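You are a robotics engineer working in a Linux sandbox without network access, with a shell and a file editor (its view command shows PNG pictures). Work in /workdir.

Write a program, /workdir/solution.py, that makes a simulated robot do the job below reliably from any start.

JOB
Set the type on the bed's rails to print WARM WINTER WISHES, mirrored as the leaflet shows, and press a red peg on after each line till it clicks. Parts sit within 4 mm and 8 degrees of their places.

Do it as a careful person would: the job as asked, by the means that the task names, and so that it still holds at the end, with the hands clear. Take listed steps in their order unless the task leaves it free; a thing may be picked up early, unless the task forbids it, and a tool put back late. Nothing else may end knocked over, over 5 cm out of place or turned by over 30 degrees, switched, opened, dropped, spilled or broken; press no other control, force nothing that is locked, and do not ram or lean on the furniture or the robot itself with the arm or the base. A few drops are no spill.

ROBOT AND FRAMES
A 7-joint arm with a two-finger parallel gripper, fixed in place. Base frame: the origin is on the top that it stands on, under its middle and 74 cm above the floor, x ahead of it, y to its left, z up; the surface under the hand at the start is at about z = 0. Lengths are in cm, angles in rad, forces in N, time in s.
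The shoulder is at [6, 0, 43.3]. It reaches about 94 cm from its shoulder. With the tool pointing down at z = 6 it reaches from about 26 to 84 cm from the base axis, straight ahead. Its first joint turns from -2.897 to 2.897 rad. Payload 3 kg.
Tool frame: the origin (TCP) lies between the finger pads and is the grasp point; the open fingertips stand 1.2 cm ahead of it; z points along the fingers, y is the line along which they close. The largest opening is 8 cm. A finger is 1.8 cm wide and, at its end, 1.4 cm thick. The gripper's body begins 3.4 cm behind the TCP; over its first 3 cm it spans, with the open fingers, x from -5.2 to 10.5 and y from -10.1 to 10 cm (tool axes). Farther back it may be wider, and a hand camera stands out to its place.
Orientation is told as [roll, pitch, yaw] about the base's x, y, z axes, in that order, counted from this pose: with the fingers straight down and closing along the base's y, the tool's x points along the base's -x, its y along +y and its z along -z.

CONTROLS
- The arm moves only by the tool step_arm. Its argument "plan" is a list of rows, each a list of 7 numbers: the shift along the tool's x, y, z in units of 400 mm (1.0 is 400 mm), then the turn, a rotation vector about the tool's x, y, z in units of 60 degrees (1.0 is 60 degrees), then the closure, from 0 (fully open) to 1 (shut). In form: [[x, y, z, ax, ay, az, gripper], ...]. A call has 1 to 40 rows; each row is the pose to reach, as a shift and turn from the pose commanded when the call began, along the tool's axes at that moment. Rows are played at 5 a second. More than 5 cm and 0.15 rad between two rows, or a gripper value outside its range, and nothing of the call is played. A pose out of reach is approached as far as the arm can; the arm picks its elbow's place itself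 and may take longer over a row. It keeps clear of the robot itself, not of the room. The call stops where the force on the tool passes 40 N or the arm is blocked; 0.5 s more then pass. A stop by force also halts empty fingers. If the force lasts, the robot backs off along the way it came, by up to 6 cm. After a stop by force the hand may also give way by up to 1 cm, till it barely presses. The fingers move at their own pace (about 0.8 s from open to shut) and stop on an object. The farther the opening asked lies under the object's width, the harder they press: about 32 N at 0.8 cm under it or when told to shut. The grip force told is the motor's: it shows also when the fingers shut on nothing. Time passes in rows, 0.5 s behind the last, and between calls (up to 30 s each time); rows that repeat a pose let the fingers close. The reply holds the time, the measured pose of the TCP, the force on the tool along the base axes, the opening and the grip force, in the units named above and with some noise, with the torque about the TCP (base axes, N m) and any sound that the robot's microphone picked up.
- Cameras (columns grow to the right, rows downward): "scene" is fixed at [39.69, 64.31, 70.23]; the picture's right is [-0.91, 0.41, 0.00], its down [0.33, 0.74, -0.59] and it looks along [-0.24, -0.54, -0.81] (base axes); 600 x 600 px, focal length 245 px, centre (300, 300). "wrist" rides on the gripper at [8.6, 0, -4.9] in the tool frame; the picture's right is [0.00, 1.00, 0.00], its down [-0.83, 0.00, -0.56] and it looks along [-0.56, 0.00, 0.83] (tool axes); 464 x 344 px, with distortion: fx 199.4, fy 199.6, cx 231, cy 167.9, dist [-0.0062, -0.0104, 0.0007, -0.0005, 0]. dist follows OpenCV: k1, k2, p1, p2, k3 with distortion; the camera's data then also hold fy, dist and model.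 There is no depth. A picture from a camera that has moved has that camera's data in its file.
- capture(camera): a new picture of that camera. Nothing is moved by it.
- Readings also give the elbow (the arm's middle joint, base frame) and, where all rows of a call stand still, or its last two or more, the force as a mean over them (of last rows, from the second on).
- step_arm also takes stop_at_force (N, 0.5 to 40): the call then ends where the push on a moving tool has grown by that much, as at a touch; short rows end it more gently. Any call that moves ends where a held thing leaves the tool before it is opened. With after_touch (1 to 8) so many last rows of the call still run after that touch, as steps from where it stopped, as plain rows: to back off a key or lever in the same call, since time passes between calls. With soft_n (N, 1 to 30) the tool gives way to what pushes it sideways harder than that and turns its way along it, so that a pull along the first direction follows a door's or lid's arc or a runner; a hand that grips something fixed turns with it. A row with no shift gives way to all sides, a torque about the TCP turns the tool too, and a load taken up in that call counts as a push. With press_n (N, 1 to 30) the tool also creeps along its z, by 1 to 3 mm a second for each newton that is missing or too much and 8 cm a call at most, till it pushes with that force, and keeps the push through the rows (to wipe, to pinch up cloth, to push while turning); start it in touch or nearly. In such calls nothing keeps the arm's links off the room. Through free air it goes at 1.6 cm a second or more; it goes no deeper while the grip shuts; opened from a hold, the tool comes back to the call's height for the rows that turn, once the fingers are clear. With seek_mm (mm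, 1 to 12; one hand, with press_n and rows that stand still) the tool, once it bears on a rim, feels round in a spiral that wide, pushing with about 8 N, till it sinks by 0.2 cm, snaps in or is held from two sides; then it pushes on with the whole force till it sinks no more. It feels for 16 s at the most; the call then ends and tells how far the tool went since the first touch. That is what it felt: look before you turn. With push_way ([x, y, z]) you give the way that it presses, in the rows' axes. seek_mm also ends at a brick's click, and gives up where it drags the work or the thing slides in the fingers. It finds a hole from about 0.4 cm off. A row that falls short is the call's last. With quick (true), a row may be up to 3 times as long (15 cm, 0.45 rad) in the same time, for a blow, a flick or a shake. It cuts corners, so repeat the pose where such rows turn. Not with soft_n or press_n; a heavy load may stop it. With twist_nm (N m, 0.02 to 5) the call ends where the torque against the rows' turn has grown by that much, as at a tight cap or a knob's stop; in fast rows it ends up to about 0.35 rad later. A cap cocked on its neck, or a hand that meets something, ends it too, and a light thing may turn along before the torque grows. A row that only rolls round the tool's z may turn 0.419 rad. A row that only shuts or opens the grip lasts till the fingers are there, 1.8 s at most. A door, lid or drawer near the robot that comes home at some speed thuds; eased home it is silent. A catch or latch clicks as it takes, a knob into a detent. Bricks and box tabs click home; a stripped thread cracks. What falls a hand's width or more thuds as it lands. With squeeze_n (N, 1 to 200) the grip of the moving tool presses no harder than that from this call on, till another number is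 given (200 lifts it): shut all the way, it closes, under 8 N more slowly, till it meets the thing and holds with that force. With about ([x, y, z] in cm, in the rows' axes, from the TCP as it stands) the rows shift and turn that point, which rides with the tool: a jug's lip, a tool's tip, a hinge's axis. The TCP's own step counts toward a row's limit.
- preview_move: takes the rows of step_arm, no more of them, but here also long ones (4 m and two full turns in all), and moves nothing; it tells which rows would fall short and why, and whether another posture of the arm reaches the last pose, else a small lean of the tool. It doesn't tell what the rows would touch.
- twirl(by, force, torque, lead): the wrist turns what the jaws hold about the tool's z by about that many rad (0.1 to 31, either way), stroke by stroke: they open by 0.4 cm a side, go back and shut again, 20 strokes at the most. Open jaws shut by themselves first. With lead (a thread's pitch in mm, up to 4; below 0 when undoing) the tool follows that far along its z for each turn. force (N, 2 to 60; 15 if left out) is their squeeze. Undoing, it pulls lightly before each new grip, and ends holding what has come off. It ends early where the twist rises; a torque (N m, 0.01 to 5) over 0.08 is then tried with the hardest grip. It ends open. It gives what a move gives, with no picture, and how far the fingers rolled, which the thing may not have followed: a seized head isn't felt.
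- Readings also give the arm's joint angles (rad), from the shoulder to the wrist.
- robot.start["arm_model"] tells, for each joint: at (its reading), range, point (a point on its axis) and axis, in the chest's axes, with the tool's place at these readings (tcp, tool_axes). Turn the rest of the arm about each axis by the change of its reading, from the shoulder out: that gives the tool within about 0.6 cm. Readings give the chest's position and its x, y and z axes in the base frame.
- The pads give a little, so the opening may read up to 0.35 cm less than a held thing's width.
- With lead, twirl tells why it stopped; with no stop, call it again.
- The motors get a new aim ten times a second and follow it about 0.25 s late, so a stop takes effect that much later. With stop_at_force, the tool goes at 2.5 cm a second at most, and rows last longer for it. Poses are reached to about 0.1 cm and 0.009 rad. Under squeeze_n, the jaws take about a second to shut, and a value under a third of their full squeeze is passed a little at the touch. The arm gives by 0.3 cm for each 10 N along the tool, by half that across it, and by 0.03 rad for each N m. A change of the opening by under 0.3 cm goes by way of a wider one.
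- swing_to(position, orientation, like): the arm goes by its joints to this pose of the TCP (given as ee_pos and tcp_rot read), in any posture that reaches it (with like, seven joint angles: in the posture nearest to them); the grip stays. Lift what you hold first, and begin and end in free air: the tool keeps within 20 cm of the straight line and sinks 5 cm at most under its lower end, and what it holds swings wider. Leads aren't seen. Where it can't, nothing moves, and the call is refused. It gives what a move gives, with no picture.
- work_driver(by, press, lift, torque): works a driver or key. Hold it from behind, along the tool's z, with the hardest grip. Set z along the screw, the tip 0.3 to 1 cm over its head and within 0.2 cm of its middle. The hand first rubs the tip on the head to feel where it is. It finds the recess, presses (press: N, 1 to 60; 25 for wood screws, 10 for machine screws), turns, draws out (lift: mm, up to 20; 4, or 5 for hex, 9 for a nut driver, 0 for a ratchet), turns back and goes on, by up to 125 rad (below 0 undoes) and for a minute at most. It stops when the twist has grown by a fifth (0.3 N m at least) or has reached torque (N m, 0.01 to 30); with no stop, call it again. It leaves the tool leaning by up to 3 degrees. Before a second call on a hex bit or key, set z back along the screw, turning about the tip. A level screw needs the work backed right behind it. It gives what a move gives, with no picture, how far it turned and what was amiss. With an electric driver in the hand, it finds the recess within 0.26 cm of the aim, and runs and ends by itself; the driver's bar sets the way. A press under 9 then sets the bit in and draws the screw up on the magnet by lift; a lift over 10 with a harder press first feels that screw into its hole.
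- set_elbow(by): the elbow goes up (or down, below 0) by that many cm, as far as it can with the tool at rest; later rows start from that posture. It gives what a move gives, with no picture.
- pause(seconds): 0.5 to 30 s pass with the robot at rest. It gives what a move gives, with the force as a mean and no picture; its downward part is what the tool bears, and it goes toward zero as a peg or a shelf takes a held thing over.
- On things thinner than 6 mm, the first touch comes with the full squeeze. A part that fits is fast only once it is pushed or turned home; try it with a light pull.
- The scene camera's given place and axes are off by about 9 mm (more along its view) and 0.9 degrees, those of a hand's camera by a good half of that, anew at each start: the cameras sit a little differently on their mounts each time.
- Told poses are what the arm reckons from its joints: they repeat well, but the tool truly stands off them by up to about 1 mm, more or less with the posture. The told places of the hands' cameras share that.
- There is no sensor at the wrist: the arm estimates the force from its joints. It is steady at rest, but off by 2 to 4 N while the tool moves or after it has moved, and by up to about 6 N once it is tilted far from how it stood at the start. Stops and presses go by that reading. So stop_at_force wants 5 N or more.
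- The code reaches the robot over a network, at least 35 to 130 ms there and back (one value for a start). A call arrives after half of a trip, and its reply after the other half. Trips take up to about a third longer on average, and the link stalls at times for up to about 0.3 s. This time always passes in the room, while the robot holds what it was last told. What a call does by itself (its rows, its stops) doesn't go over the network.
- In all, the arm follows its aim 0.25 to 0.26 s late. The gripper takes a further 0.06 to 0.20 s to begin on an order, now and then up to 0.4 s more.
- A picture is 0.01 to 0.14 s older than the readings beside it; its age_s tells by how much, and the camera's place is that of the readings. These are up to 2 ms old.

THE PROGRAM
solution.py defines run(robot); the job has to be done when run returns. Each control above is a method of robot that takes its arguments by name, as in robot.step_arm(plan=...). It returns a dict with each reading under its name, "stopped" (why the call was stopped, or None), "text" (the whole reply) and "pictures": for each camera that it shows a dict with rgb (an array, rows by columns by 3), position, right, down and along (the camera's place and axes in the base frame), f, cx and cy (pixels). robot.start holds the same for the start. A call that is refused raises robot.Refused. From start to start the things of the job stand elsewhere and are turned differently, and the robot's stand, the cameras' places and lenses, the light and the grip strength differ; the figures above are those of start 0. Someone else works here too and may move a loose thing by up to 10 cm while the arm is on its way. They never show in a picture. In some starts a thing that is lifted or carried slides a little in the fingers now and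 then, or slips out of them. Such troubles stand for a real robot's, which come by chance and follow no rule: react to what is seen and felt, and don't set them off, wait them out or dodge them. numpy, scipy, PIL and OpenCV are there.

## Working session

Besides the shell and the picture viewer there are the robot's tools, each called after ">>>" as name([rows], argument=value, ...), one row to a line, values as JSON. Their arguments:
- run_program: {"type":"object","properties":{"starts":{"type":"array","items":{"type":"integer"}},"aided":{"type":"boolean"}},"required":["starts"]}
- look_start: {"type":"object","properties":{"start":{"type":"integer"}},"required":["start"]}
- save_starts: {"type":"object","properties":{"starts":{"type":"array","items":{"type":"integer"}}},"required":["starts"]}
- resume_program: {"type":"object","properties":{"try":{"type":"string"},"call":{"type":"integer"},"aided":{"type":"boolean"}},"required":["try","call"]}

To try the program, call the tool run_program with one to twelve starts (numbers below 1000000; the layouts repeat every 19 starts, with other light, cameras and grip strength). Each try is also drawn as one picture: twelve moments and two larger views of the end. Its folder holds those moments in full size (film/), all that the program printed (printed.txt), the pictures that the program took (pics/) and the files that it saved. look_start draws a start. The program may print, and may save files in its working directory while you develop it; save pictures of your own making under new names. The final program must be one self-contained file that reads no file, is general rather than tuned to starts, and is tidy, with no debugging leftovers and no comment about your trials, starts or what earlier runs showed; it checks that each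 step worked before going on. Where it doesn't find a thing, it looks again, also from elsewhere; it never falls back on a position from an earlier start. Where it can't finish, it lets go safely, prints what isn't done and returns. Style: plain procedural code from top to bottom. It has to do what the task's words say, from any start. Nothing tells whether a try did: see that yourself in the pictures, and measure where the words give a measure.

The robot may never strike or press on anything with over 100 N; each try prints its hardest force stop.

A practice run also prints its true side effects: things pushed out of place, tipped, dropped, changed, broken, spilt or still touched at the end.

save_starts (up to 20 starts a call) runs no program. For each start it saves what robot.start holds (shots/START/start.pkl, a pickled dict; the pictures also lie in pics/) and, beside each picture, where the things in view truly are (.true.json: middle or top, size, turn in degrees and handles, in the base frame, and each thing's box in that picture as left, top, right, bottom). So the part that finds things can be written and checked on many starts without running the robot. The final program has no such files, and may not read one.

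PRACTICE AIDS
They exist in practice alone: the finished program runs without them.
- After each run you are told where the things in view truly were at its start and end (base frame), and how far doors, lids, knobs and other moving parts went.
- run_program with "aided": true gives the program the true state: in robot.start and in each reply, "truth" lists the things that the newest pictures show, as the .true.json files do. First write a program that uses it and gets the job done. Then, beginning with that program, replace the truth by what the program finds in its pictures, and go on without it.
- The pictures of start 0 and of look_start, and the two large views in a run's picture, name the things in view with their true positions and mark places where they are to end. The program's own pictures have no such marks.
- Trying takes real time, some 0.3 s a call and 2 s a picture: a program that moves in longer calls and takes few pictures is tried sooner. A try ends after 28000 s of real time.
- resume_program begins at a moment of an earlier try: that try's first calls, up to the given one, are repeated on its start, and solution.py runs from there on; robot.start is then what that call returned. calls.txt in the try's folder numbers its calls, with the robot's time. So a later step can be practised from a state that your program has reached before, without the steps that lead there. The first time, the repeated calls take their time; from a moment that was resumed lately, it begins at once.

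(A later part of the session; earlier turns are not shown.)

```bash
cd /workdir && cat build.sh && wc -l src/*.py dbg.py && cat src/00_head.py src/10_geom.py src/20_arm.py
```

```text
#!/bin/bash
cd /workdir; cat src/[0-8]*.py > lib.py; cat dbg.py >> lib.py; cp lib.py solution.py; cat ${1:-src/90_run.py} >> solution.py
   73 src/00_head.py
   73 src/10_geom.py
  143 src/20_arm.py
  116 src/30_move.py
  105 src/40_cam.py
   88 src/50_edges.py
   76 src/55_bed.py
  461 src/60_parts.py
  161 src/70_grasp.py
  286 src/80_hand.py
   28 src/90_run.py
   27 dbg.py
 1637 total
"""Sets WARM WINTER WISHES in wooden type on the bed's rails and pegs each line.

Lengths are in cm and angles in rad. A pose is a 4 x 4 matrix in the base frame.
The bed's frame lies on the table under the bed's middle, with x along the rails
toward the brass stops and y toward the leaflet. A block's frame lies in its middle,
with x along its groove, y toward the head of its letter and z out of its face.
"""
from functools import lru_cache
from itertools import product
from types import SimpleNamespace

import cv2
import numpy as np
from scipy.optimize import least_squares
from scipy.spatial.transform import Rotation

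MAT_SIZE, MAT_RIM, MAT_TOP, MAT_MIDDLE = (66.62, 26.6), 0.4, 0.9, (0.0, 4.48)
BED_SIZE, BED_EDGE, BED_TOP = (23.1, 15.22), 1.9, 2.05
RAILS, RAIL_LENGTHS, RAIL_TOP = (4.8, 0.0, -4.8), (12.66, 12.82, 12.73), 2.55
STUDS, STUD_TOP = (-6.94, -7.12, -7.02), 3.2
STOP_SIZE, STOP_TOP, STOP_FACE = (0.8, 3.0), 3.3, 7.0
LEAFLET_SIZE, LEAFLET_LEAN, LEAFLET_FOOT = (42.0, 29.7), 0.52, (0.0, 23.5)
PLATE = ((-25.0, -12.6, 0.0), (15.0, 21.7, 10.0))

LINES = ("WARM*", "WINTER", "WISHES")
WIDTHS = {"W": 3.02, "A": 2.22, "R": 2.12, "M": 2.32, "*": 2.73, "I": 1.31, "N": 2.04, "T": 2.35, "E": 1.93,
          "S": 2.18, "H": 2.01}
SYMMETRIC = "HIN*"
BLOCK_LENGTH, BLOCK_HEIGHT, RELIEF = 3.0, 2.28, 0.18
GROOVE_WIDTH, GROOVE_DEPTH = 0.48, 0.68
PEG, PEG_RADIUS, PEG_HEIGHT, PEG_CHAMFER = "o", 1.08, 2.2, 0.15

# Outlines of the mirrored letters in mm, clockwise, with their holes counterclockwise.
GLYPHS = {
    "W": [[(-13.5, 11.5), (-9.2, 11.5), (-5.8, -4.5), (-2.3, 11.5), (2.3, 11.5), (5.8, -4.5), (9.2, 11.5),
           (13.5, 11.5), (8.4, -11.5), (3.5, -11.5), (0, 4.5), (-3.5, -11.5), (-8.4, -11.5)]],
    "A": [[(-9.6, -11.5), (-2.3, 11.5), (2.3, 11.5), (9.6, -11.5), (5.3, -11.5), (3.6, -6), (-3.6, -6), (-5.3, -11.5)],
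          [(-2.4, -2), (2.4, -2), (0, 5.8)]],
    "R": [[(9, 11.5), (9, -11.5), (4.8, -11.5), (4.8, -2.8), (0.2, -2.8), (-4.5, -11.5), (-9, -11.5), (-4, -2),
           (-7.2, 0.5), (-8.2, 4.5), (-7, 9), (-2.5, 11.5)],
          [(4.8, 7.6), (-2, 7.6), (-4, 4.4), (-2, 1.2), (4.8, 1.2)]],
    "M": [[(-10.1, 11.5), (-4.5, 11.5), (0, -3.5), (4.5, 11.5), (10.1, 11.5), (10.1, -11.5), (6.2, -11.5), (6.2, 4),
           (1.4, -11.5), (-1.4, -11.5), (-6.2, 4), (-6.2, -11.5), (-10.1, -11.5)]],
    "*": [[(radius * np.cos(np.radians(arm + by)), -radius * np.sin(np.radians(arm + by))) for arm in range(0, 360, 60)
           for by, radius in ((0, 12.3), (7, 11.3), (18, 8.4), (30, 9.4), (42, 8.4), (53, 11.3))]],
    "I": [[(-2.1, 11.5), (2.1, 11.5), (2.1, -11.5), (-2.1, -11.5)]],
    "N": [[(-8.6, 11.5), (-4.5, 11.5), (-4.5, -5), (3.7, 11.5), (8.6, 11.5), (8.6, -11.5), (4.5, -11.5), (4.5, 5),
           (-3.7, -11.5), (-8.6, -11.5)]],
    "T": [[(-8.4, 11.5), (8.4, 11.5), (8.4, 7.6), (2.1, 7.6), (2.1, -11.5), (-2.1, -11.5), (-2.1, 7.6), (-8.4, 7.6)]],
    "E": [[(-7.5, 11.5), (8, 11.5), (8, -11.5), (-8, -11.5), (-8, -7.7), (3.8, -7.7), (3.8, -2), (-6.5, -2),
           (-6.5, 2), (3.8, 2), (3.8, 7.6), (-7.5, 7.6)]],
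    "S": [[(-7.8, 5.6), (-6, 9.6), (-2, 11.7), (2, 11.7), (6, 9.6), (7.7, 5), (6, 0.7), (2, -1.5), (-2.5, -2.8),
           (-4.2, -5), (-2.5, -7.5), (0.5, -8), (3.5, -7), (4.8, -4.6), (8.6, -5.4), (6.5, -9.7), (2, -11.9),
           (-2, -11.9), (-6.5, -9.7), (-8.5, -5), (-6.5, -0.5), (-2, 1.7), (2, 2.9), (3.3, 5), (2, 7.2), (0, 7.8),
           (-2.7, 7), (-3.8, 4.9)]],
    "H": [[(-8.6, 11.5), (-4.3, 11.5), (-4.3, 2.5), (4.3, 2.5), (4.3, 11.5), (8.6, 11.5), (8.6, -11.5), (4.3, -11.5),
           (4.3, -1.6), (-4.3, -1.6), (-4.3, -11.5), (-8.6, -11.5)]],
}

UNREAD = "?"
CREASE, CROWN, ROUND, DARK, GLYPH = range(5)
WARM, INK, RED = (1, 0, -1), (1, -2, 1), (1, -1, 0)
CAMERA_AT, SIGHT_TILT = (8.6, 0.0, -4.9), 0.42
DOWN = np.diag([-1.0, 1.0, -1.0])
UP = np.array([0.0, 0.0, 1.0])

# Views that cover the bed and the table: the point in the bed's frame, the distance, the slant and the heading.
BED_VIEWS = ((0, 8, 28, 0.3, 1.57), (0, 0, 18, 0.42, 2.9), (0, 0, 17, 0.0, 1.57), (0, 0, 18, 0.42, 0.2))
TABLE_VIEWS = ((-14, 19, 20, 0.3, 0.4), (-12, -14, 22, 0.2, 1.57), (-33, -11, 22, 0.2, 1.57), (-37, 5, 22, 0.2, 1.57),
               (-33, 18, 21, 0.1, 1.57), (-11, 19, 21, 0.0, 1.57), (11, 19, 21, 0.0, 1.57), (32, 18, 21, 0.1, 1.57),
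               (34, 4, 22, 0.2, 1.57), (29, -8, 22, 0.2, 1.57), (9, -14, 22, 0.2, 1.57), (14, 19, 20, 0.3, 2.7))

now = SimpleNamespace()


# ---------------------------------------------------------------- geometry

def pose(place=(0, 0, 0), axes=np.eye(3)):
    result = np.eye(4)
    result[:3, :3], result[:3, 3] = axes, place
    return result


def turn(x=0.0, y=0.0, z=0.0):
    return Rotation.from_rotvec([x, y, z]).as_matrix()


def flat_pose(x, y, yaw, z=0.0):
    return pose((x, y, z), turn(z=yaw))


def nudge(step):
    """The small motion given as a shift and a rotation vector."""
    return pose(step[:3], turn(*step[3:6]))


def shifted(frame, by):
    return pose(frame[:3, 3] + by, frame[:3, :3])


def carry(frame, points):
    return np.asarray(points, float) @ frame[:3, :3].T + frame[:3, 3]


def local(frame, points):
    return (np.asarray(points, float) - frame[:3, 3]) @ frame[:3, :3]


def yaw_of(frame):
    return np.arctan2(frame[1, 0], frame[0, 0])


def rotation_vector(axes):
    return Rotation.from_matrix(axes).as_rotvec()


def apart(a, b):
    """The distance and the angle between two poses."""
    return (np.linalg.norm(a[:3, 3] - b[:3, 3]),
            np.linalg.norm(rotation_vector(a[:3, :3].T @ b[:3, :3])))


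def unit(vectors):
    vectors = np.asarray(vectors, float)
    return vectors / np.maximum(np.linalg.norm(vectors, axis=-1, keepdims=True), 1e-9)


def grid(*ranges):
    return np.stack(np.meshgrid(*ranges, indexing="ij"), -1).reshape(-1, len(ranges))


def box(low, high, frame=np.eye(4)):
    """A box between two corners, as the pose of its middle and its half sizes."""
    low, high = np.array(low, float), np.array(high, float)
    return frame @ pose((low + high) / 2), (high - low) / 2


def box_distance(solid, points):
    beyond = np.abs(local(solid[0], points)) - solid[1]
    return np.linalg.norm(np.maximum(beyond, 0), axis=-1) + np.minimum(beyond.max(-1), 0)


def box_skin(low, high, spacing):
    """Points spread over the faces of a box."""
    points = grid(*[np.linspace(a, b, int(np.ceil((b - a) / spacing)) + 1) for a, b in zip(low, high)])
    return points[(np.isclose(points, low) | np.isclose(points, high)).any(1)]


# ---------------------------------------------------------------- the arm's model

def read_arm_model(start):
    model = start["arm_model"]
    chest = pose(start["chest position"], np.array(start["chest axes"]).T)
    now.joint_zero = np.array(model["at"])
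    now.joint_range = np.array(model["range"])
    now.joint_points = carry(chest, model["point"])
    now.joint_axes = unit(np.array(model["axis"]) @ chest[:3, :3].T)
    now.tool_zero = told_pose(start)


def told_pose(reply):
    return pose(reply["ee_pos"], Rotation.from_euler("xyz", reply["tcp_rot"]).as_matrix() @ DOWN)


def arm_shape(joints):
    """Tool poses, joint points and joint axes for rows of joint angles."""
    link = np.tile(np.eye(4), (len(joints), 1, 1))
    points, axes = [], []
    for k, (point, axis) in enumerate(zip(now.joint_points, now.joint_axes)):
        points.append(link[:, :3, :3] @ point + link[:, :3, 3])
        axes.append(link[:, :3, :3] @ axis)
        step = np.tile(np.eye(4), (len(joints), 1, 1))
        step[:, :3, :3] = Rotation.from_rotvec(np.outer(joints[:, k] - now.joint_zero[k], axis)).as_matrix()
        step[:, :3, 3] = point - step[:, :3, :3] @ point
        link = link @ step
    return link @ now.tool_zero, np.stack(points, 1), np.stack(axes, 1)


def solve_joints(tools, seeds=None):
    """Joint angles for many tool poses, and for each whether it is reached."""
    tools = np.asarray(tools)
    low, high = now.joint_range[:, 0] + 0.04, now.joint_range[:, 1] - 0.04
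    if seeds is None:
        wrist = tools[:, :3, 3] - 20 * tools[:, :3, 2] - now.joint_points[0]
        heading = np.arctan2(wrist[:, 1], wrist[:, 0])
        roll = heading - np.arctan2(-tools[:, 0, 1], tools[:, 1, 1])
        middle = (low[6] + high[6]) / 2
        seeds = np.tile([0, 0.4, 0, 2.2, 0, 0.5, 0], (len(tools), 1))
        seeds[:, 0], seeds[:, 6] = heading, (roll - middle + np.pi) % (2 * np.pi) - np.pi + middle
    joints = np.clip(np.broadcast_to(seeds, (len(tools), 7)), low, high)
    for step in range(30):
        reached, points, axes = arm_shape(joints)
        miss = np.hstack([(tools[:, :3, 3] - reached[:, :3, 3]) / 30,
                          rotation_vector(tools[:, :3, :3] @ reached[:, :3, :3].transpose(0, 2, 1))])
        slopes = np.concatenate([np.cross(axes, reached[:, None, :3, 3] - points) / 30, axes], 2)
        room = np.minimum(joints - low, high - joints)
        drift = 0.3 * np.clip(0.3 - room, 0, 1) * np.sign((low + high) / 2 - joints)
        drift[:, 2] -= 0.1 * joints[:, 2]
        drift *= step < 22
        wanted = miss - np.einsum("nk,nkj->nj", drift, slopes)
        weighted = slopes * np.clip(room / 0.1, 0.05, 1)[:, :, None]
        pull = np.linalg.solve(slopes.transpose(0, 2, 1) @ weighted + 1e-3 * np.eye(6), wanted[:, :, None])
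        change = drift + (weighted @ pull)[:, :, 0]
        change *= 0.4 / np.maximum(np.abs(change).max(1, keepdims=True), 0.4)
        joints = np.clip(joints + change, low, high)
    return joints, np.abs(miss).max(1) < 0.003


def posture_strain(joints):
    """Grows as joints near their limits or the arm nears its full stretch."""
    room = np.minimum(joints - now.joint_range[:, 0], now.joint_range[:, 1] - joints)
    return (np.clip(1 - room / 0.3, 0, 1) ** 2).sum(1) + np.clip((0.95 - joints[:, 3]) / 0.4, 0, 2) ** 2


# ---------------------------------------------------------------- keeping clear

HAND_POINTS = np.vstack([
    box_skin((-2.2, -10.1, -5.4), (2.2, 10.1, -3.5), 1.7),
    box_skin((-3.2, -10.4, -10.5), (3.2, 10.4, -5.4), 3.5),
    box_skin((-5.2, -4.5, -10.5), (-3.2, 4.5, -5.0), 2.3),
    box_skin((7.2, -1.8, -7.6), (11.2, 1.8, -3.4), 1.8),
    box_skin((-6.5, -6.5, -15.5), (6.5, 6.5, -11.5), 6.5)])
FINGER_SECTIONS = ((1.2, 1.4), (0.6, 1.45), (0.0, 1.5), (-0.7, 1.65), (-1.5, 2.2), (-2.4, 2.6), (-3.4, 2.7))


def finger_points(opening):
    return np.array([(x, side * (opening / 2 + part * thick), z) for z, thick in FINGER_SECTIONS
                     for x in (-0.9, 0, 0.9) for part in (0, 0.5, 1) for side in (-1, 1)])


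def big_solids():
    """The table, the wall with what stands along it, the leaflet and the robot's stand."""
    width, height = LEAFLET_SIZE
    return [box((-200, -200, -50), (200, 200, 0)),
            box((-200, 43, 0), (200, 200, 200), now.bed),
            box((-200, 31, 0), (-30, 43, 12), now.bed),
            box((48, 27, 0), (200, 43, 14), now.bed),
            box((-width / 2, 0, -30), (width / 2, height, 0), now.leaflet),
            box(*PLATE),
            box((-10, -8, 10), (13.5, 8, 45)),
            box((-25, 8, 10), (-10, 22, 120))]


def fixtures():
    """The mat, the bed and the stops."""
    middle, half = np.array(MAT_MIDDLE), np.array(MAT_SIZE) / 2 + MAT_RIM
    return [box((*(middle - half), -5), (*(middle + half), MAT_TOP), now.bed),
            box((-BED_SIZE[0] / 2, -BED_SIZE[1] / 2, -5), (BED_SIZE[0] / 2, BED_SIZE[1] / 2, BED_TOP), now.bed)
            ] + [box((STOP_FACE, rail - 1.5, 0), (STOP_FACE + STOP_SIZE[0], rail + 1.5, STOP_TOP), now.bed) for rail in RAILS]


def small_solids(but=None):
    """The fixtures with the rails and the studs, and all known parts but one."""
    rails = [box((STOP_FACE - length, rail - 0.2, 0), (STOP_FACE, rail + 0.2, RAIL_TOP), now.bed)
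             for length, rail in zip(RAIL_LENGTHS, RAILS)]
    studs = [box((stud - 0.3, rail - 0.3, 0), (stud + 0.3, rail + 0.3, STUD_TOP), now.bed) for stud, rail in zip(STUDS, RAILS)]
    return fixtures() + rails + studs + [(part.pose, part.size / 2) for part in now.parts
                                         if part is not but and part is not now.held]


def clearance(tools, points, solids):
    """For each tool pose, the least distance from the given tool points to the solids."""
    tools = np.asarray(tools)
    spots = points @ tools[:, :3, :3].transpose(0, 2, 1) + tools[:, None, :3, 3]
    span = np.linalg.norm(points, axis=1).max()
    least = np.full(len(tools), 3.0)
    for solid in solids:
        near = box_distance(solid, tools[:, :3, 3]) < span + 3
        if near.any():
            least[near] = np.minimum(least[near], box_distance(solid, spots[near]).min(1))
    return least


def arm_clearance(joints):
    """For each posture, the least distance from the wrist and the forearm to the big solids."""
    tools, points, axes = arm_shape(joints)
    elbow, wrist, side = points[:, 3], points[:, 5], axes[:, 5]
    balls = np.stack([tools[:, :3, 3] - 17 * tools[:, :3, 2], tools[:, :3, 3] - 25 * tools[:, :3, 2],
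                      wrist, wrist + 8 * side, 0.7 * wrist + 0.3 * elbow + 7 * side,
                      0.4 * wrist + 0.6 * elbow], 1)
    return np.min([box_distance(solid, balls).min(1) for solid in big_solids()], 0) - 5.5


def free_room(tools, joints, opening):
    """How far the whole robot stays from everything, beyond its safety margin."""
    points = np.vstack([HAND_POINTS, finger_points(opening)])
    if now.held:
        points = np.vstack([points, carry(now.grip, box_skin(-now.held.size / 2, now.held.size / 2, 1.0))])
    return np.minimum(clearance(tools, points, big_solids() + small_solids()), arm_clearance(joints)) - 1.2
```

```bash
cd /workdir && cat src/30_move.py src/40_cam.py src/50_edges.py
```

```text
# ---------------------------------------------------------------- moving

def note(reply):
    now.reply = reply
    now.tool = told_pose(reply)
    now.joints = np.array(reply["joint angles"])
    if now.held:
        now.held.pose = now.tool @ now.grip
    return reply


def play(poses, opening=None, **options):
    """Runs the tool through nearby poses in one call; an opening is kept from then on."""
    if opening is not None:
        now.opening = opening
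    rows = []
    for target in poses:
        step = np.linalg.inv(now.tool) @ target
        rows.append([*(step[:3, 3] / 40), *(rotation_vector(step[:3, :3]) / (np.pi / 3)), 1 - now.opening / 8])
    reply = note(now.robot.step_arm(plan=np.array(rows).tolist(), **options))
    distance, angle = apart(now.tool, poses[-1])
    return not reply["stopped"] and distance < 1.2 and angle < 0.05


def line(start, end, stride=4.5):
    """Poses on the straight way from one pose to another."""
    distance, angle = apart(start, end)
    count = int(max(1, np.ceil(distance / stride), np.ceil(angle / 0.14)))
    vector = rotation_vector(start[:3, :3].T @ end[:3, :3])
    return [pose(start[:3, 3] + part * (end[:3, 3] - start[:3, 3]), start[:3, :3] @ turn(*(part * vector)))
            for part in np.arange(1, count + 1) / count]


def follow(poses, opening=None):
    """Runs the tool along a fine path, in as few rows and calls as the controls allow."""
    rows, last = [], now.tool
    for target, ahead in zip(poses, poses[1:] + [None]):
        distance, angle = apart(last, target if ahead is None else ahead)
        if ahead is None or distance > 4.5 or angle > 0.14:
            rows += line(last, target)
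            last = target
    while rows:
        count = 1
        while count < min(len(rows), 40) and apart(now.tool, rows[count])[1] < 3.0:
            count += 1
        if not play(rows[:count], opening):
            return False
        rows = rows[count:]
    return True


def joint_path(tools, postures):
    """Poses and postures that lead through the given ones, evenly in the joints."""
    poses, steps = [], []
    errors = np.linalg.inv(arm_shape(np.array(postures))[0]) @ np.array(tools)
    errors = np.hstack([errors[:, :3, 3], rotation_vector(errors[:, :3, :3])])
    for k in range(len(tools) - 1):
        count = int(max(np.abs(postures[k + 1] - postures[k]).max() / 0.035, apart(tools[k], tools[k + 1])[0])) + 1
        parts = np.arange(1, count + 1)[:, None] / count
        joints = postures[k] + parts * (postures[k + 1] - postures[k])
        poses += [tool @ nudge(errors[k] + part * (errors[k + 1] - errors[k]))
                  for tool, part in zip(arm_shape(joints)[0], parts)]
        steps.append(joints)
    return poses, np.vstack(steps)


def raised(tool, posture, height):
    """A pose above the given one, drawn toward the arm's easy range as far as it must be."""
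    outward = unit((tool[:3, 3] - now.joint_points[0]) * [1, 1, 0])
    tools = [shifted(tool, UP * height + outward * out) for out in (0, -3, 3, -7, 7, -12, 12, -20)]
    joints, reached = solve_joints(tools, posture)
    best = np.argmax(np.minimum(free_room(tools, joints, now.opening), 0.5) + 10 * reached)
    return tools[best], joints[best]


def travel(target, posture, opening=None):
    """Goes through free air to a pose, on the lowest way that is clear."""
    widest = max(now.opening, opening or 0, now.reply["gripper_width"])
    best = None
    for height in (0, 1.5, 3.5, 7, 12, 20):
        tools, postures = [now.tool, target], [now.joints, posture]
        if height:
            over = [raised(tool, joints, height) for tool, joints in zip(tools, postures)]
            tools[1:1], postures[1:1] = zip(*over)
        poses, joints = joint_path(tools, postures)
        checked = np.array([now.tool] + poses[::2] + [target])
        room = free_room(checked, np.vstack([now.joints, joints[::2], posture]), widest)
        allowed = [room[end] + 0.25 * np.linalg.norm(checked[:, :3, 3] - checked[end, :3, 3], axis=1) for end in (0, -1)]
        spare = (room - np.minimum(np.min(allowed, 0), 0)).min()
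        if best is None or spare > best[0]:
            best = spare, poses
        if spare > -0.2:
            break
    DBG('travel', height, round(best[0], 2), len(best[1]))
    if best[0] < -1.0:
        return False
    return follow(best[1], opening)


def creep(target, force, stride=0.5):
    """Moves straight to a pose and stops at a touch; tells whether it got there."""
    return play(line(now.tool, target, max(stride, apart(now.tool, target)[0] / 39)), stop_at_force=force)


def rise(height):
    """Lifts the tool straight along its pads, gently at first."""
    way = rising_way(now.tool)
    clear = shifted(now.tool, min(height, 1.8) * way)
    return play(line(now.tool, clear, 0.6) + line(clear, shifted(now.tool, height * way), 2.0))


def rising_way(tool):
    """The most upward way that runs along the pads."""
    return unit(UP - tool[:3, 1] * tool[2, 1])


# ---------------------------------------------------------------- pictures

def make_view(picture, on_hand):
    axes = Rotation.from_matrix(np.array([picture["right"], picture["down"], picture["along"]], float).T)
    rgb = np.asarray(picture["rgb"])
    return SimpleNamespace(
        told=pose(picture["position"], axes.as_matrix()), on_hand=on_hand, tool=now.tool,
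        opening=now.reply["gripper_width"], rgb=rgb, maps={},
        focal=np.array([picture["f"], picture.get("fy", picture["f"])], float),
        centre=np.array([picture["cx"], picture["cy"]], float) - 0.5,
        dist=np.array(picture.get("dist", np.zeros(5)), float))


def snap(camera="wrist"):
    view = make_view(now.robot.capture(camera=camera)["pictures"][camera], camera == "wrist")
    SAVE(view)
    return view


def camera_of(view):
    return view.told @ now.mount if view.on_hand else view.told


def project(view, points, camera=None):
    seen = local(camera_of(view) if camera is None else camera, points)
    depth = np.maximum(seen[..., 2], 0.01)
    x, y = seen[..., 0] / depth, seen[..., 1] / depth
    square = np.minimum(x * x + y * y, 3.0)
    k1, k2, p1, p2 = view.dist[:4]
    scale = 1 + square * (k1 + square * k2)
    return np.stack([x * scale + 2 * p1 * x * y + p2 * (square + 2 * x * x),
                     y * scale + 2 * p2 * x * y + p1 * (square + 2 * y * y)], -1) * view.focal + view.centre


def rays(view, pixels):
    plain = cv2.undistortPoints(((np.reshape(pixels, (-1, 1, 2)) - view.centre) / view.focal), np.eye(3), view.dist)
    return unit(np.c_[plain[:, 0], np.ones(len(plain))] @ camera_of(view)[:3, :3].T)


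def sample(image, pixels):
    """The image's values at an array of pixel places; zero outside of it."""
    flat = pixels.reshape(-1, 2).astype(np.float32)
    padded = np.resize(flat, (len(flat) // 1024 + 1, 1024, 2))
    values = cv2.remap(image, padded, None, cv2.INTER_LINEAR)
    return values.reshape(-1, *image.shape[2:])[:len(flat)].reshape(pixels.shape[:-1] + image.shape[2:])


def greenness(view):
    red, green, blue = cv2.split(cv2.GaussianBlur(view.rgb.astype(np.float32), (0, 0), 1.0) + 6)
    return np.clip(np.minimum(np.log(green / red) / 0.25, np.log(green / blue) / 0.1 + 1), 0, 1)


def find_mat(views):
    """The bed's rough pose, from the mat's green shape as the views show it from above."""
    xs, ys = np.arange(-40.0, 120.0), np.arange(-80.0, 110.0)
    spots = grid(xs, ys, [MAT_TOP])
    green = np.max([sample(greenness(view), project(view, spots)) for view in views], 0)
    green = green.reshape(len(xs), len(ys)).astype(np.float32)
    patch = grid(np.arange(-42.0, 43), np.arange(-42.0, 43), [0])
    best = 0, None
    for yaw in np.radians(np.arange(0, 360, 2)):
        at = (patch @ turn(z=yaw))[:, :2]
        on_mat = np.clip((np.array(MAT_SIZE) / 2 - np.abs(at - MAT_MIDDLE)).min(1) + 0.5, 0, 1)
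        on_bed = np.clip((np.array(BED_SIZE) / 2 - np.abs(at)).min(1) + 0.5, 0, 1)
        shape = on_mat - on_bed
        match = cv2.matchTemplate(green, (2 * shape - 1).reshape(85, 85).astype(np.float32), cv2.TM_CCORR)
        i, j = np.unravel_index(match.argmax(), match.shape)
        if match[i, j] / shape.sum() > best[0]:
            best = match[i, j] / shape.sum(), flat_pose(xs[i + 42], ys[j + 42], yaw)
    return best


def view_poses(target, distances, headings, slants):
    """Tool poses whose camera sees a point clear of the fingers, and the choices that gave each."""
    choices = grid(distances, headings, slants)
    tools = []
    for distance, heading, slant in choices:
        axes = turn(z=heading) @ turn(y=SIGHT_TILT - slant) @ DOWN
        sight = axes @ [-np.sin(SIGHT_TILT), 0, np.cos(SIGHT_TILT)]
        tools.append(pose(target - distance * sight - axes @ CAMERA_AT, axes))
    return np.array(tools), choices


def go_to_best(tools, costs, opening=None):
    """Goes to the free pose with the least cost and effort; tells its number, or None."""
    joints, reached = solve_joints(tools)
    costs = costs + posture_strain(joints) + 0.3 * np.abs(joints - now.joints).max(1)
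    order = [k for k in np.argsort(costs) if reached[k]]
    order = [k for k, room in zip(order, free_room(tools[order], joints[order], 8.0)) if room > 1.0] if order else []
    for k in order[:4]:
        if travel(tools[k], joints[k], opening):
            return k
    return None


def look_at(target, distance, slant, heading=None):
    """A wrist picture of a point, taken as nearly as can be from the distance and the side asked for."""
    headings = (heading or 0.0) + np.radians(np.arange(-180, 180, 20))
    tools, choices = view_poses(target, distance + np.array([0, 4, 9, 15]), headings, slant + np.arange(-0.5, 0.6, 0.25))
    costs = 0.12 * (choices[:, 0] - distance) + 1.5 * np.abs(choices[:, 2] - slant)
    if heading is not None:
        costs += np.abs(choices[:, 1] - heading)
    return [] if go_to_best(tools, costs, 8.0) is None else [snap()]


# ---------------------------------------------------------------- fitting models to edges

def tones(view):
    """The picture on a scale where its grain is about even."""
    if "tones" not in view.maps:
        view.maps["tones"] = np.sqrt(cv2.GaussianBlur(view.rgb.astype(np.float32), (0, 0), 0.5) + 4)
    return view.maps["tones"]


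def open_view(view, margin=5):
    """1 where the picture shows the room and not the robot's hand."""
    if ("open", margin) not in view.maps:
        mask = np.ones(view.rgb.shape[:2], np.uint8)
        if view.on_hand:
            points = finger_points(view.opening)
            for side in (-1, 1):
                for near, far in zip(FINGER_SECTIONS, FINGER_SECTIONS[1:]):
                    piece = points[(points[:, 1] * side >= 0) & np.isin(points[:, 2], (near[0], far[0]))]
                    corners = cv2.convexHull(project(view, carry(view.tool, piece)).astype(np.int32))
                    cv2.fillConvexPoly(mask, corners, 0)
            body = carry(view.tool, [(2.2, 0, -3.7)])
            mask[int(project(view, body)[0, 1]):] = 0
        mask = cv2.erode(mask, np.ones((2 * margin + 1,) * 2, np.uint8)).astype(np.float32)
        mask[[0, -1]] = mask[:, [0, -1]] = 0
        view.maps["open", margin] = mask
    return view.maps["open", margin]


def edge_points(segments, spacing, inset=0.0):
    """Points along straight edges, the edges' directions there and each point's edge number."""
    points, directions, numbers = [], [], []
    for number, (start, end) in enumerate(np.asarray(segments, float)):
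        length = np.linalg.norm(end - start)
        count = max(1, round((length - 2 * inset) / spacing))
        along = inset + (np.arange(count) + 0.5) * (length - 2 * inset) / count
        points.append(start + along[:, None] * unit(end - start))
        directions.append(np.tile(unit(end - start), (count, 1)))
        numbers += [number] * count
    return np.vstack(points), np.vstack(directions), np.array(numbers)


def outline(middle, size, height):
    """The four edges of a level rectangle, counterclockwise."""
    corners = np.array([(-1, -1), (1, -1), (1, 1), (-1, 1)]) * np.array(size) / 2 + middle
    corners = np.c_[corners, np.full(4, height)]
    return np.stack([corners, np.roll(corners, -1, 0)], 1)


def hidden(eye, points, solids):
    """Which points have one of the solids between them and the eye."""
    result = np.zeros(len(points), bool)
    for frame, half in solids:
        start, way = local(frame, eye), (points - eye) @ frame[:3, :3] + 1e-9
        a, b = (-half - start) / way, (half - start) / way
        enter, leave = np.minimum(a, b).max(1), np.maximum(a, b).min(1)
        result |= (enter < leave) & (enter < 0.995) & (leave > 0)
    return result


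def seek_edges(view, image, points, directions, reach, signed=False, margin=5):
    """Searches across each projected edge point for the strongest step of the image.

    Gives the places found, the normals there and the steps' strengths, zero where
    nothing is seen. A signed search wants the image to fall to the edge's right.
    """
    pixels = project(view, points)
    along = unit(project(view, points + 0.05 * directions) - pixels)
    normals = along[:, ::-1] * [-1, 1]
    offsets = np.arange(-reach - 1, reach + 1.01, 0.5)
    spots = pixels[:, None] + offsets[:, None] * normals[:, None]
    profile = sum(sample(image, spots + shift * along[:, None]) for shift in (-1, 0, 1)) / 3
    steps = profile[:, :-2] - profile[:, 2:]
    steps = np.maximum(steps, 0) if signed else np.linalg.norm(steps, axis=-1)
    peaks = (steps[:, 1:-1] >= steps[:, :-2]) & (steps[:, 1:-1] > steps[:, 2:])
    peaks &= sample(open_view(view, margin), spots[:, 2:-2]) > 0.99
    worth = peaks * steps[:, 1:-1] * np.exp(-0.7 * (offsets[2:-2] / reach) ** 2)
    best, rows = worth.argmax(1), np.arange(len(points))
    before, peak, after = (steps[rows, best + k] for k in range(3))
    offset = offsets[best + 2] + 0.25 * (after - before) / np.maximum(2 * peak - before - after, 1e-6)
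    strength = np.where((worth[rows, best] > 0) & (sample(open_view(view, margin), pixels) > 0.99), peak, 0)
    return pixels + np.clip(offset, -reach, reach)[:, None] * normals, normals, strength


def edge_misses(view, points, found, camera=None):
    places, normals, weights = found
    return ((project(view, points, camera) - places) * normals).sum(1) * weights
```

```bash
cd /workdir && cat src/80_hand.py src/90_run.py dbg.py
```

```text
# ---------------------------------------------------------------- keeping track of the parts

def loose_parts():
    return [part for part in now.parts if part.slot is None and part is not now.held]


def forget(part):
    now.parts = [other for other in now.parts if other is not part]


def look_again(part, views):
    """Replaces what is known of a part by what the views show in its place; tells whether they show a part."""
    forget(part)
    seen = identify(part.pose[:3, 3], views, [part])
    DBG('again', part.kind, *((seen.kind, seen.size[0], seen.worth, seen.read, seen.pose[:3, 3] - part.pose[:3, 3], 'tilt', np.degrees(np.arccos(np.clip(seen.pose[2, 2], -1, 1)))) if seen else ()))
    if seen is None or seen.worth < 0.5:
        return False
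    vars(part).update(vars(seen), failures=part.failures)
    now.parts.append(part)
    return True


def rescan(views, middle, reach):
    """Brings the list of loose parts near a point up to date; gives the places that stay unexplained."""
    for part in loose_parts():
        near = [view for view in nearest_views(part.pose[:3, 3], views) if sees(view, corners_of(part), 32).all()]
        if near and np.all(np.abs(local(now.bed, part.pose[:3, 3]) - local(now.bed, middle))[:2] < reach):
            if judged(new_part(part.kind, part.pose, part.size[0]), near).worth < 0.5:
                forget(part)
    doubts = find_parts(views, middle, reach)
    DBG('scan', ''.join(sorted(part.kind for part in loose_parts())), len(now.parts), [local(now.bed, d)[:2].round().tolist() for d in doubts])
    return doubts


def views_around(spot, distance):
    """Two pictures of a spot from different sides."""
    views = look_at(spot, distance, 0.35)
    return views + look_at(spot, distance, 0.5, yaw_of(now.tool) + np.pi + 1.3 * np.sign(now.joints[6] + 0.8))


def search_near(spot):
    """Looks for a part that is no longer where it was."""
    spot = np.r_[spot[:2], ground(spot) + 1.2]
    for doubt in rescan(views_around(spot, 24), spot, (15, 15))[:3]:
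        rescan(views_around(doubt, 15), doubt, (4, 4))


def tour(stations, swerve=0.0):
    views = []
    for x, y, distance, slant, heading in stations:
        views += look_at(carry(now.bed, (x, y, 1.5)), distance, slant, yaw_of(now.bed) + heading + swerve)
    return views


def search_table(views):
    now.doubts = rescan(views, carry(now.bed, (0, -1, 0)), (52, 32))


# ---------------------------------------------------------------- taking and setting down

def grip_terms(part):
    """Equations for a small motion that would set a held part square and centred between the pads."""
    closing, axes = now.tool[:3, 1], part.pose[:3, :3]
    nearest = axes[:, np.abs(closing @ axes).argmax()]
    nearest = nearest * np.sign(nearest @ closing)
    if part.kind == PEG and abs(closing @ axes[:, 2]) < 0.7:
        nearest = unit(closing - axes[:, 2] * (closing @ axes[:, 2]))
    expected = now.tool @ now.grip
    rows, wanted = np.zeros((6, 6)), np.zeros(6)
    rows[:3, :3], rows[3:, 3:] = now.tool[:3, :3].T, now.tool[:3, :3].T
    wanted[:3] = (expected[:3, 3] - part.pose[:3, 3]) @ now.tool[:3, :3]
    wanted[1] = closing @ (now.tool[:3, 3] - part.pose[:3, 3])
    wanted[3:] = np.cross(nearest, closing) @ now.tool[:3, :3]
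    wanted[4] = rotation_vector(expected[:3, :3] @ axes.T) @ closing
    firm = np.array([2, 20, 2, 100, 6, 100])
    return rows * firm[:, None], wanted * firm


def holding():
    """Whether the fingers still hold the part; if not, it is looked for."""
    if now.held and now.reply["gripper_width"] < 0.9:
        part, now.held = now.held, None
        DBG('LOST', part.kind, local(now.bed, now.tool[:3, 3]))
        forget(part)
        play([now.tool], 3.0)
        search_near(now.tool[:3, 3])
    return now.held is not None


def measure_grip(view):
    """The held part as a wrist picture shows it, where it may have slid and turned between the pads."""
    view.opening = 9.0
    part, middle = now.held, now.held.pose[:3, 3]
    frames = np.array([pose(middle, turn(*now.tool[:3, 1] * angle) @ part.pose[:3, :3]) for angle in np.arange(-0.8, 0.81, 0.05)])
    shifts = grid(np.arange(-1.2, 1.21, 0.08), [0], np.arange(-0.6, 1.21, 0.05)) @ now.tool[:3, :3].T
    total, weight = edge_answers(view, part, frames, shifts)
    match = total - 0.25 * weight
    guesses = [new_part(part.kind, shifted(frames[k], shifts[match[:, k].argmax()]), part.size[0]) for k in np.argsort(-match.max(0))[:10]]
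    guesses.append(new_part(part.kind, part.pose, part.size[0]))
    for guess in guesses:
        fit_part(guess, [view], (3, 2, 1.5, 1.5), grip_terms)
        distance, angle = apart(guess.pose, part.pose)
        guess.worth = guess.evidence - min(8, 10 * distance + 40 * angle)
    return max(guesses, key=lambda guess: guess.worth)


def check_grip():
    seen = measure_grip(snap())
    change = np.linalg.inv(now.tool) @ seen.pose @ np.linalg.inv(now.grip)
    DBG('grip', now.held.kind, seen.score, (change @ now.grip)[:3, 3] - now.grip[:3, 3], np.degrees(rotation_vector(change[:3, :3])), now.reply['gripper_width'])
    now.held.pose, now.grip = seen.pose, np.linalg.inv(now.tool) @ seen.pose


def take(part, plan):
    """Looks closely at a part, grips it as the plan says and lifts it; tells whether the hand then holds it."""
    kind, grasp = part.kind, plan(part)
    for _ in range(3):
        if grasp is None or not travel(shifted(grasp.tool, 5 * rising_way(grasp.tool)), grasp.posture, grasp.opening):
            return False
        if not look_again(part, [snap()]):
            search_near(part.pose[:3, 3])
            return False
        grasp = plan(part) if part.kind == kind else None
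        if grasp and np.all(np.less(apart(now.tool, shifted(grasp.tool, 5 * rising_way(grasp.tool))), (1.5, 0.3))):
            break
    if grasp is None or not travel(shifted(grasp.tool, 3.2 * rising_way(grasp.tool)), grasp.posture, grasp.opening):
        return False
    if creep(grasp.tool, 8):
        play([grasp.tool], 0.0)
        DBG('shut', now.reply['gripper_width'], grasp.width, grasp.total, np.degrees(np.arccos(-now.tool[2, 2])), np.array(now.reply['force']))
        if -0.4 < now.reply["gripper_width"] - grasp.width < 0.3:
            now.held, now.grip = part, grasp.grip
            snap()
            rise(4.0)
            return holding()
        play([now.tool], grasp.opening)
    rise(5.0)
    return False


def holding_at(place):
    """The tool pose that puts the held part at a pose."""
    return place @ np.linalg.inv(now.grip)


def let_go(opening):
    part, now.held = now.held, None
    play([now.tool] * 2, opening)
    rise(5.0)
    return part


def set_aside():
    """Sets the held part down in the open, as nearly face up as the hand can."""
    check_grip()
    opening = now.reply["gripper_width"] + 1.2
    landing = best_landing(now.held, now.grip, opening)
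    DBG('aside', *((local(now.bed, landing[0][:3, 3]), np.degrees(np.arccos(-landing[0][2, 2])), np.degrees(np.arccos(np.clip((landing[0] @ now.grip)[2, 2], -1, 1)))) if landing else ()))
    if landing and travel(shifted(landing[0], 3 * UP), landing[1]):
        check_grip()
        play(line(now.tool, shifted(landing[0], 1.2 * UP)))
    if holding():
        creep(shifted(now.tool, (ground(now.held.pose[:3, 3]) - corners_of(now.held)[:, 2].min() - 0.25) * UP), 6, 0.15)
    if holding():
        part = let_go(opening)
        if not look_again(part, [snap()]):
            search_near(part.pose[:3, 3])


def slot_pose(row, column):
    """Where a block or, after the last block of a line, the peg belongs."""
    widths = np.array([WIDTHS[letter] for letter in LINES[row]])
    if column == len(widths):
        return now.bed @ pose((STUDS[row], RAILS[row], BED_TOP + PEG_HEIGHT / 2))
    widths += (RAIL_LENGTHS[row] - widths.sum()) / len(widths)
    return now.bed @ pose((STOP_FACE - widths[:column].sum() - widths[column] / 2, RAILS[row], BED_TOP + BLOCK_HEIGHT / 2))


def height_over(goal):
    return now.held.pose[2, 3] - goal[2, 3]


def seat_block(goal):
    """Lowers the held block over the rail and slides it up to its neighbour."""
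    back = -now.bed[:3, 0]
    play(line(now.tool, holding_at(shifted(goal, 0.35 * back + 2.8 * UP))))
    if not creep(holding_at(shifted(goal, 0.3 * back + 1.0 * UP)), 7, 0.4):
        return False
    play([holding_at(shifted(goal, 0.2 * back + 0.8 * UP))])
    DBG('before', local(goal, now.held.pose[:3, 3]))
    creep(holding_at(shifted(goal, 0.2 * back - 0.4 * UP)), 6, 0.1)
    DBG('down', local(goal, now.held.pose[:3, 3]), np.array(now.reply['force']))
    if height_over(goal) > 0.27:
        play([now.tool] * 2, press_n=8, seek_mm=2.5)
        DBG('sought', local(goal, now.held.pose[:3, 3]), np.array(now.reply['force']))
    if height_over(goal) > 0.27:
        return False
    play(line(now.tool, shifted(now.tool, 0.04 * UP + back * (back @ (goal[:3, 3] - now.held.pose[:3, 3]))), 0.12))
    DBG('slid', local(goal, now.held.pose[:3, 3]), np.array(now.reply['force']))
    return True


def seat_peg(goal):
    """Presses the held peg on its stud; tells whether it clicked."""
    play(line(now.tool, holding_at(shifted(goal, 2.8 * UP))))
    if not creep(holding_at(shifted(goal, 1.6 * UP)), 7, 0.4):
        return False
    play([holding_at(shifted(goal, 1.5 * UP))])
    creep(holding_at(shifted(goal, -0.4 * UP)), 6, 0.1)
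    DBG('down', local(goal, now.held.pose[:3, 3]), np.array(now.reply['force']))
    if "snap" not in str(now.reply.get("heard")):
        play([now.tool] * 2, press_n=15, seek_mm=4)
        DBG('sought', local(goal, now.held.pose[:3, 3]), np.array(now.reply['force']))
    return "snap" in str(now.reply.get("heard"))


def in_place(part, goal, views):
    """Whether the views show a part seated at its goal."""
    seen = new_part(part.kind, goal)
    forget(part)
    judged(fit_part(seen, views, (4, 3)), views)
    DBG('placed', part.kind, seen.worth, seen.read, local(goal, seen.pose[:3, 3]), np.degrees(rotation_vector(goal[:3, :3].T @ seen.pose[:3, :3])))
    now.parts.append(part)
    good = seen.worth > 0.45 and apart(seen.pose, goal)[0] < 0.3 and seen.pose[2, 2] > 0.995
    if good:
        part.pose = seen.pose
    return good


def deliver(slot):
    """Carries the held part to its slot and seats it; tells whether it then stands there."""
    goal, part = slot_pose(*slot), now.held
    for _ in range(3):
        tool = holding_at(shifted(goal, 3.6 * UP))
        travel(tool, solve_joints([tool])[0][0])
        if not holding():
            return False
        check_grip()
        seated = seat_peg(goal) if part.kind == PEG else seat_block(goal)
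        if not holding():
            return False
        if seated:
            let_go(now.reply["gripper_width"] + (0.9 if part.kind == PEG else 0.42))
            if in_place(part, goal, [snap()]) or in_place(part, goal, views_around(goal[:3, 3], 15)):
                part.slot = slot
            return part.slot is not None
        rise(3.6 - height_over(goal))
    if holding():
        set_aside()
    return False


def fill(slot, kind):
    """Finds a part of a kind and sets it in a slot; tells whether that worked."""
    searches = 0
    over = shifted(slot_pose(*slot), (1.3 if kind == PEG else 0.6) * UP)
    for _ in range(16):
        CHECK(('fill', slot, kind))
        loose = sorted((part for part in loose_parts() if part.failures < 4), key=lambda part: part.failures)
        fitting = [part for part in loose if part.kind == kind]
        unread = [part for part in loose if part.kind == UNREAD and kind != PEG]
        direct = [(grasp.total + part.failures, k) for k, part in enumerate(fitting) for grasp in [direct_grasp(part, over)] if grasp]
        if direct and min(direct)[0] < 3:
            part = fitting[min(direct)[1]]
            if take(part, lambda part: direct_grasp(part, over)) and deliver(slot):
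                return True
            part.failures += 1
        elif fitting or unread:
            part = (fitting or unread)[0]
            if part.kind == UNREAD and not (look_again(part, views_around(part.pose[:3, 3], 15)) and part.kind == UNREAD):
                continue
            if take(part, shifting_grasp):
                set_aside()
            else:
                part.failures += 1
        elif now.doubts:
            doubt = now.doubts.pop(0)
            rescan(views_around(doubt, 15), doubt, (5, 5))
        elif searches < 2:
            searches += 1
            search_table(tour(BED_VIEWS[:3] + TABLE_VIEWS, (0.8, -0.8)[searches - 1]))
        else:
            break
    return False


def begin(robot):
    vars(now).clear()
    now.robot, now.mount, now.parts, now.opening, now.held = COUNTED(robot), np.eye(4), [], 8.0, None
    note(robot.start)
    read_arm_model(robot.start)
    first = [make_view(robot.start["pictures"][name], name == "wrist") for name in ("scene", "wrist")]
    for view in first: SAVE(view)
    score, now.bed = find_mat(first[:1])
    now.leaflet = now.bed @ pose((*LEAFLET_FOOT, 0), turn(x=np.pi / 2 - LEAFLET_LEAN))
    views = tour(BED_VIEWS)
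    calibrate(views)
    views += tour(TABLE_VIEWS)
    calibrate(views)
    find_leaflet(views)
    learn_wood(views)
    search_table(views)


def run(robot):
    begin(robot)
    slots = [((row, column), letter) for row, line in enumerate(LINES) for column, letter in enumerate(line)]
    slots += [((row, len(line)), PEG) for row, line in enumerate(LINES)]
    for slot, kind in slots:
        if not any(part.slot == slot for part in now.parts) and not fill(slot, kind):
            print("not done:", slot, kind)
    tour(BED_VIEWS[1:3])


import pickle as _pk, time as _tm
_T0 = _tm.time(); _N = [0]; _V = []; _CALLS = [0]
def DBG(*a):
    with open("log.txt", "a") as f: print('[%d %d c%d v%d]' % (_tm.time() - _T0, getattr(now, 'reply', {}).get('clock', 0), _CALLS[0], _N[0] - 1), *[np.round(x, 2).tolist() if isinstance(x, (np.ndarray, float)) else x for x in a], file=f)
def _state():
    return {k: v for k, v in vars(now).items() if k not in ('robot', 'views')} | {'reply': {k: v for k, v in now.reply.items() if k != 'pictures'}}
def SAVE(view):
    view.number = _N[0]; _N[0] += 1
    with open('views.pkl', 'ab') as f:
        _pk.dump({k: v for k, v in vars(view).items() if k in ('told', 'on_hand', 'tool', 'opening', 'rgb', 'focal', 'centre', 'dist', 'number')} | {'state': _state(), 'call': _CALLS[0], 'truth': getattr(now.robot, 'truth', None)}, f)
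def CHECK(name):
    DBG('CHECK', name)
    _pk.dump(_state(), open('state_%d.pkl' % _CALLS[0], 'wb'))
def RESTORE(robot, path):
    vars(now).update(_pk.load(open('/workdir/runs/' + path, 'rb'))); now.robot = COUNTED(robot); _CALLS[0] = int(path.split('_')[-1][:-4])
class COUNTED:
    def __init__(self, robot): self.robot, self.start, self.Refused = robot, robot.start, robot.Refused
    def __getattr__(self, name):
        if name == 'truth': return None
        def call(**k):
            r = getattr(self.robot, name)(**k); _CALLS[0] += 1
            if 'truth' in r: self.truth = r['truth']
            if r.get('stopped') or 'heard' in r: DBG('STOP', name, str(r.get('stopped'))[:70], '| HEARD', r.get('heard'))
            return r
        return call
```

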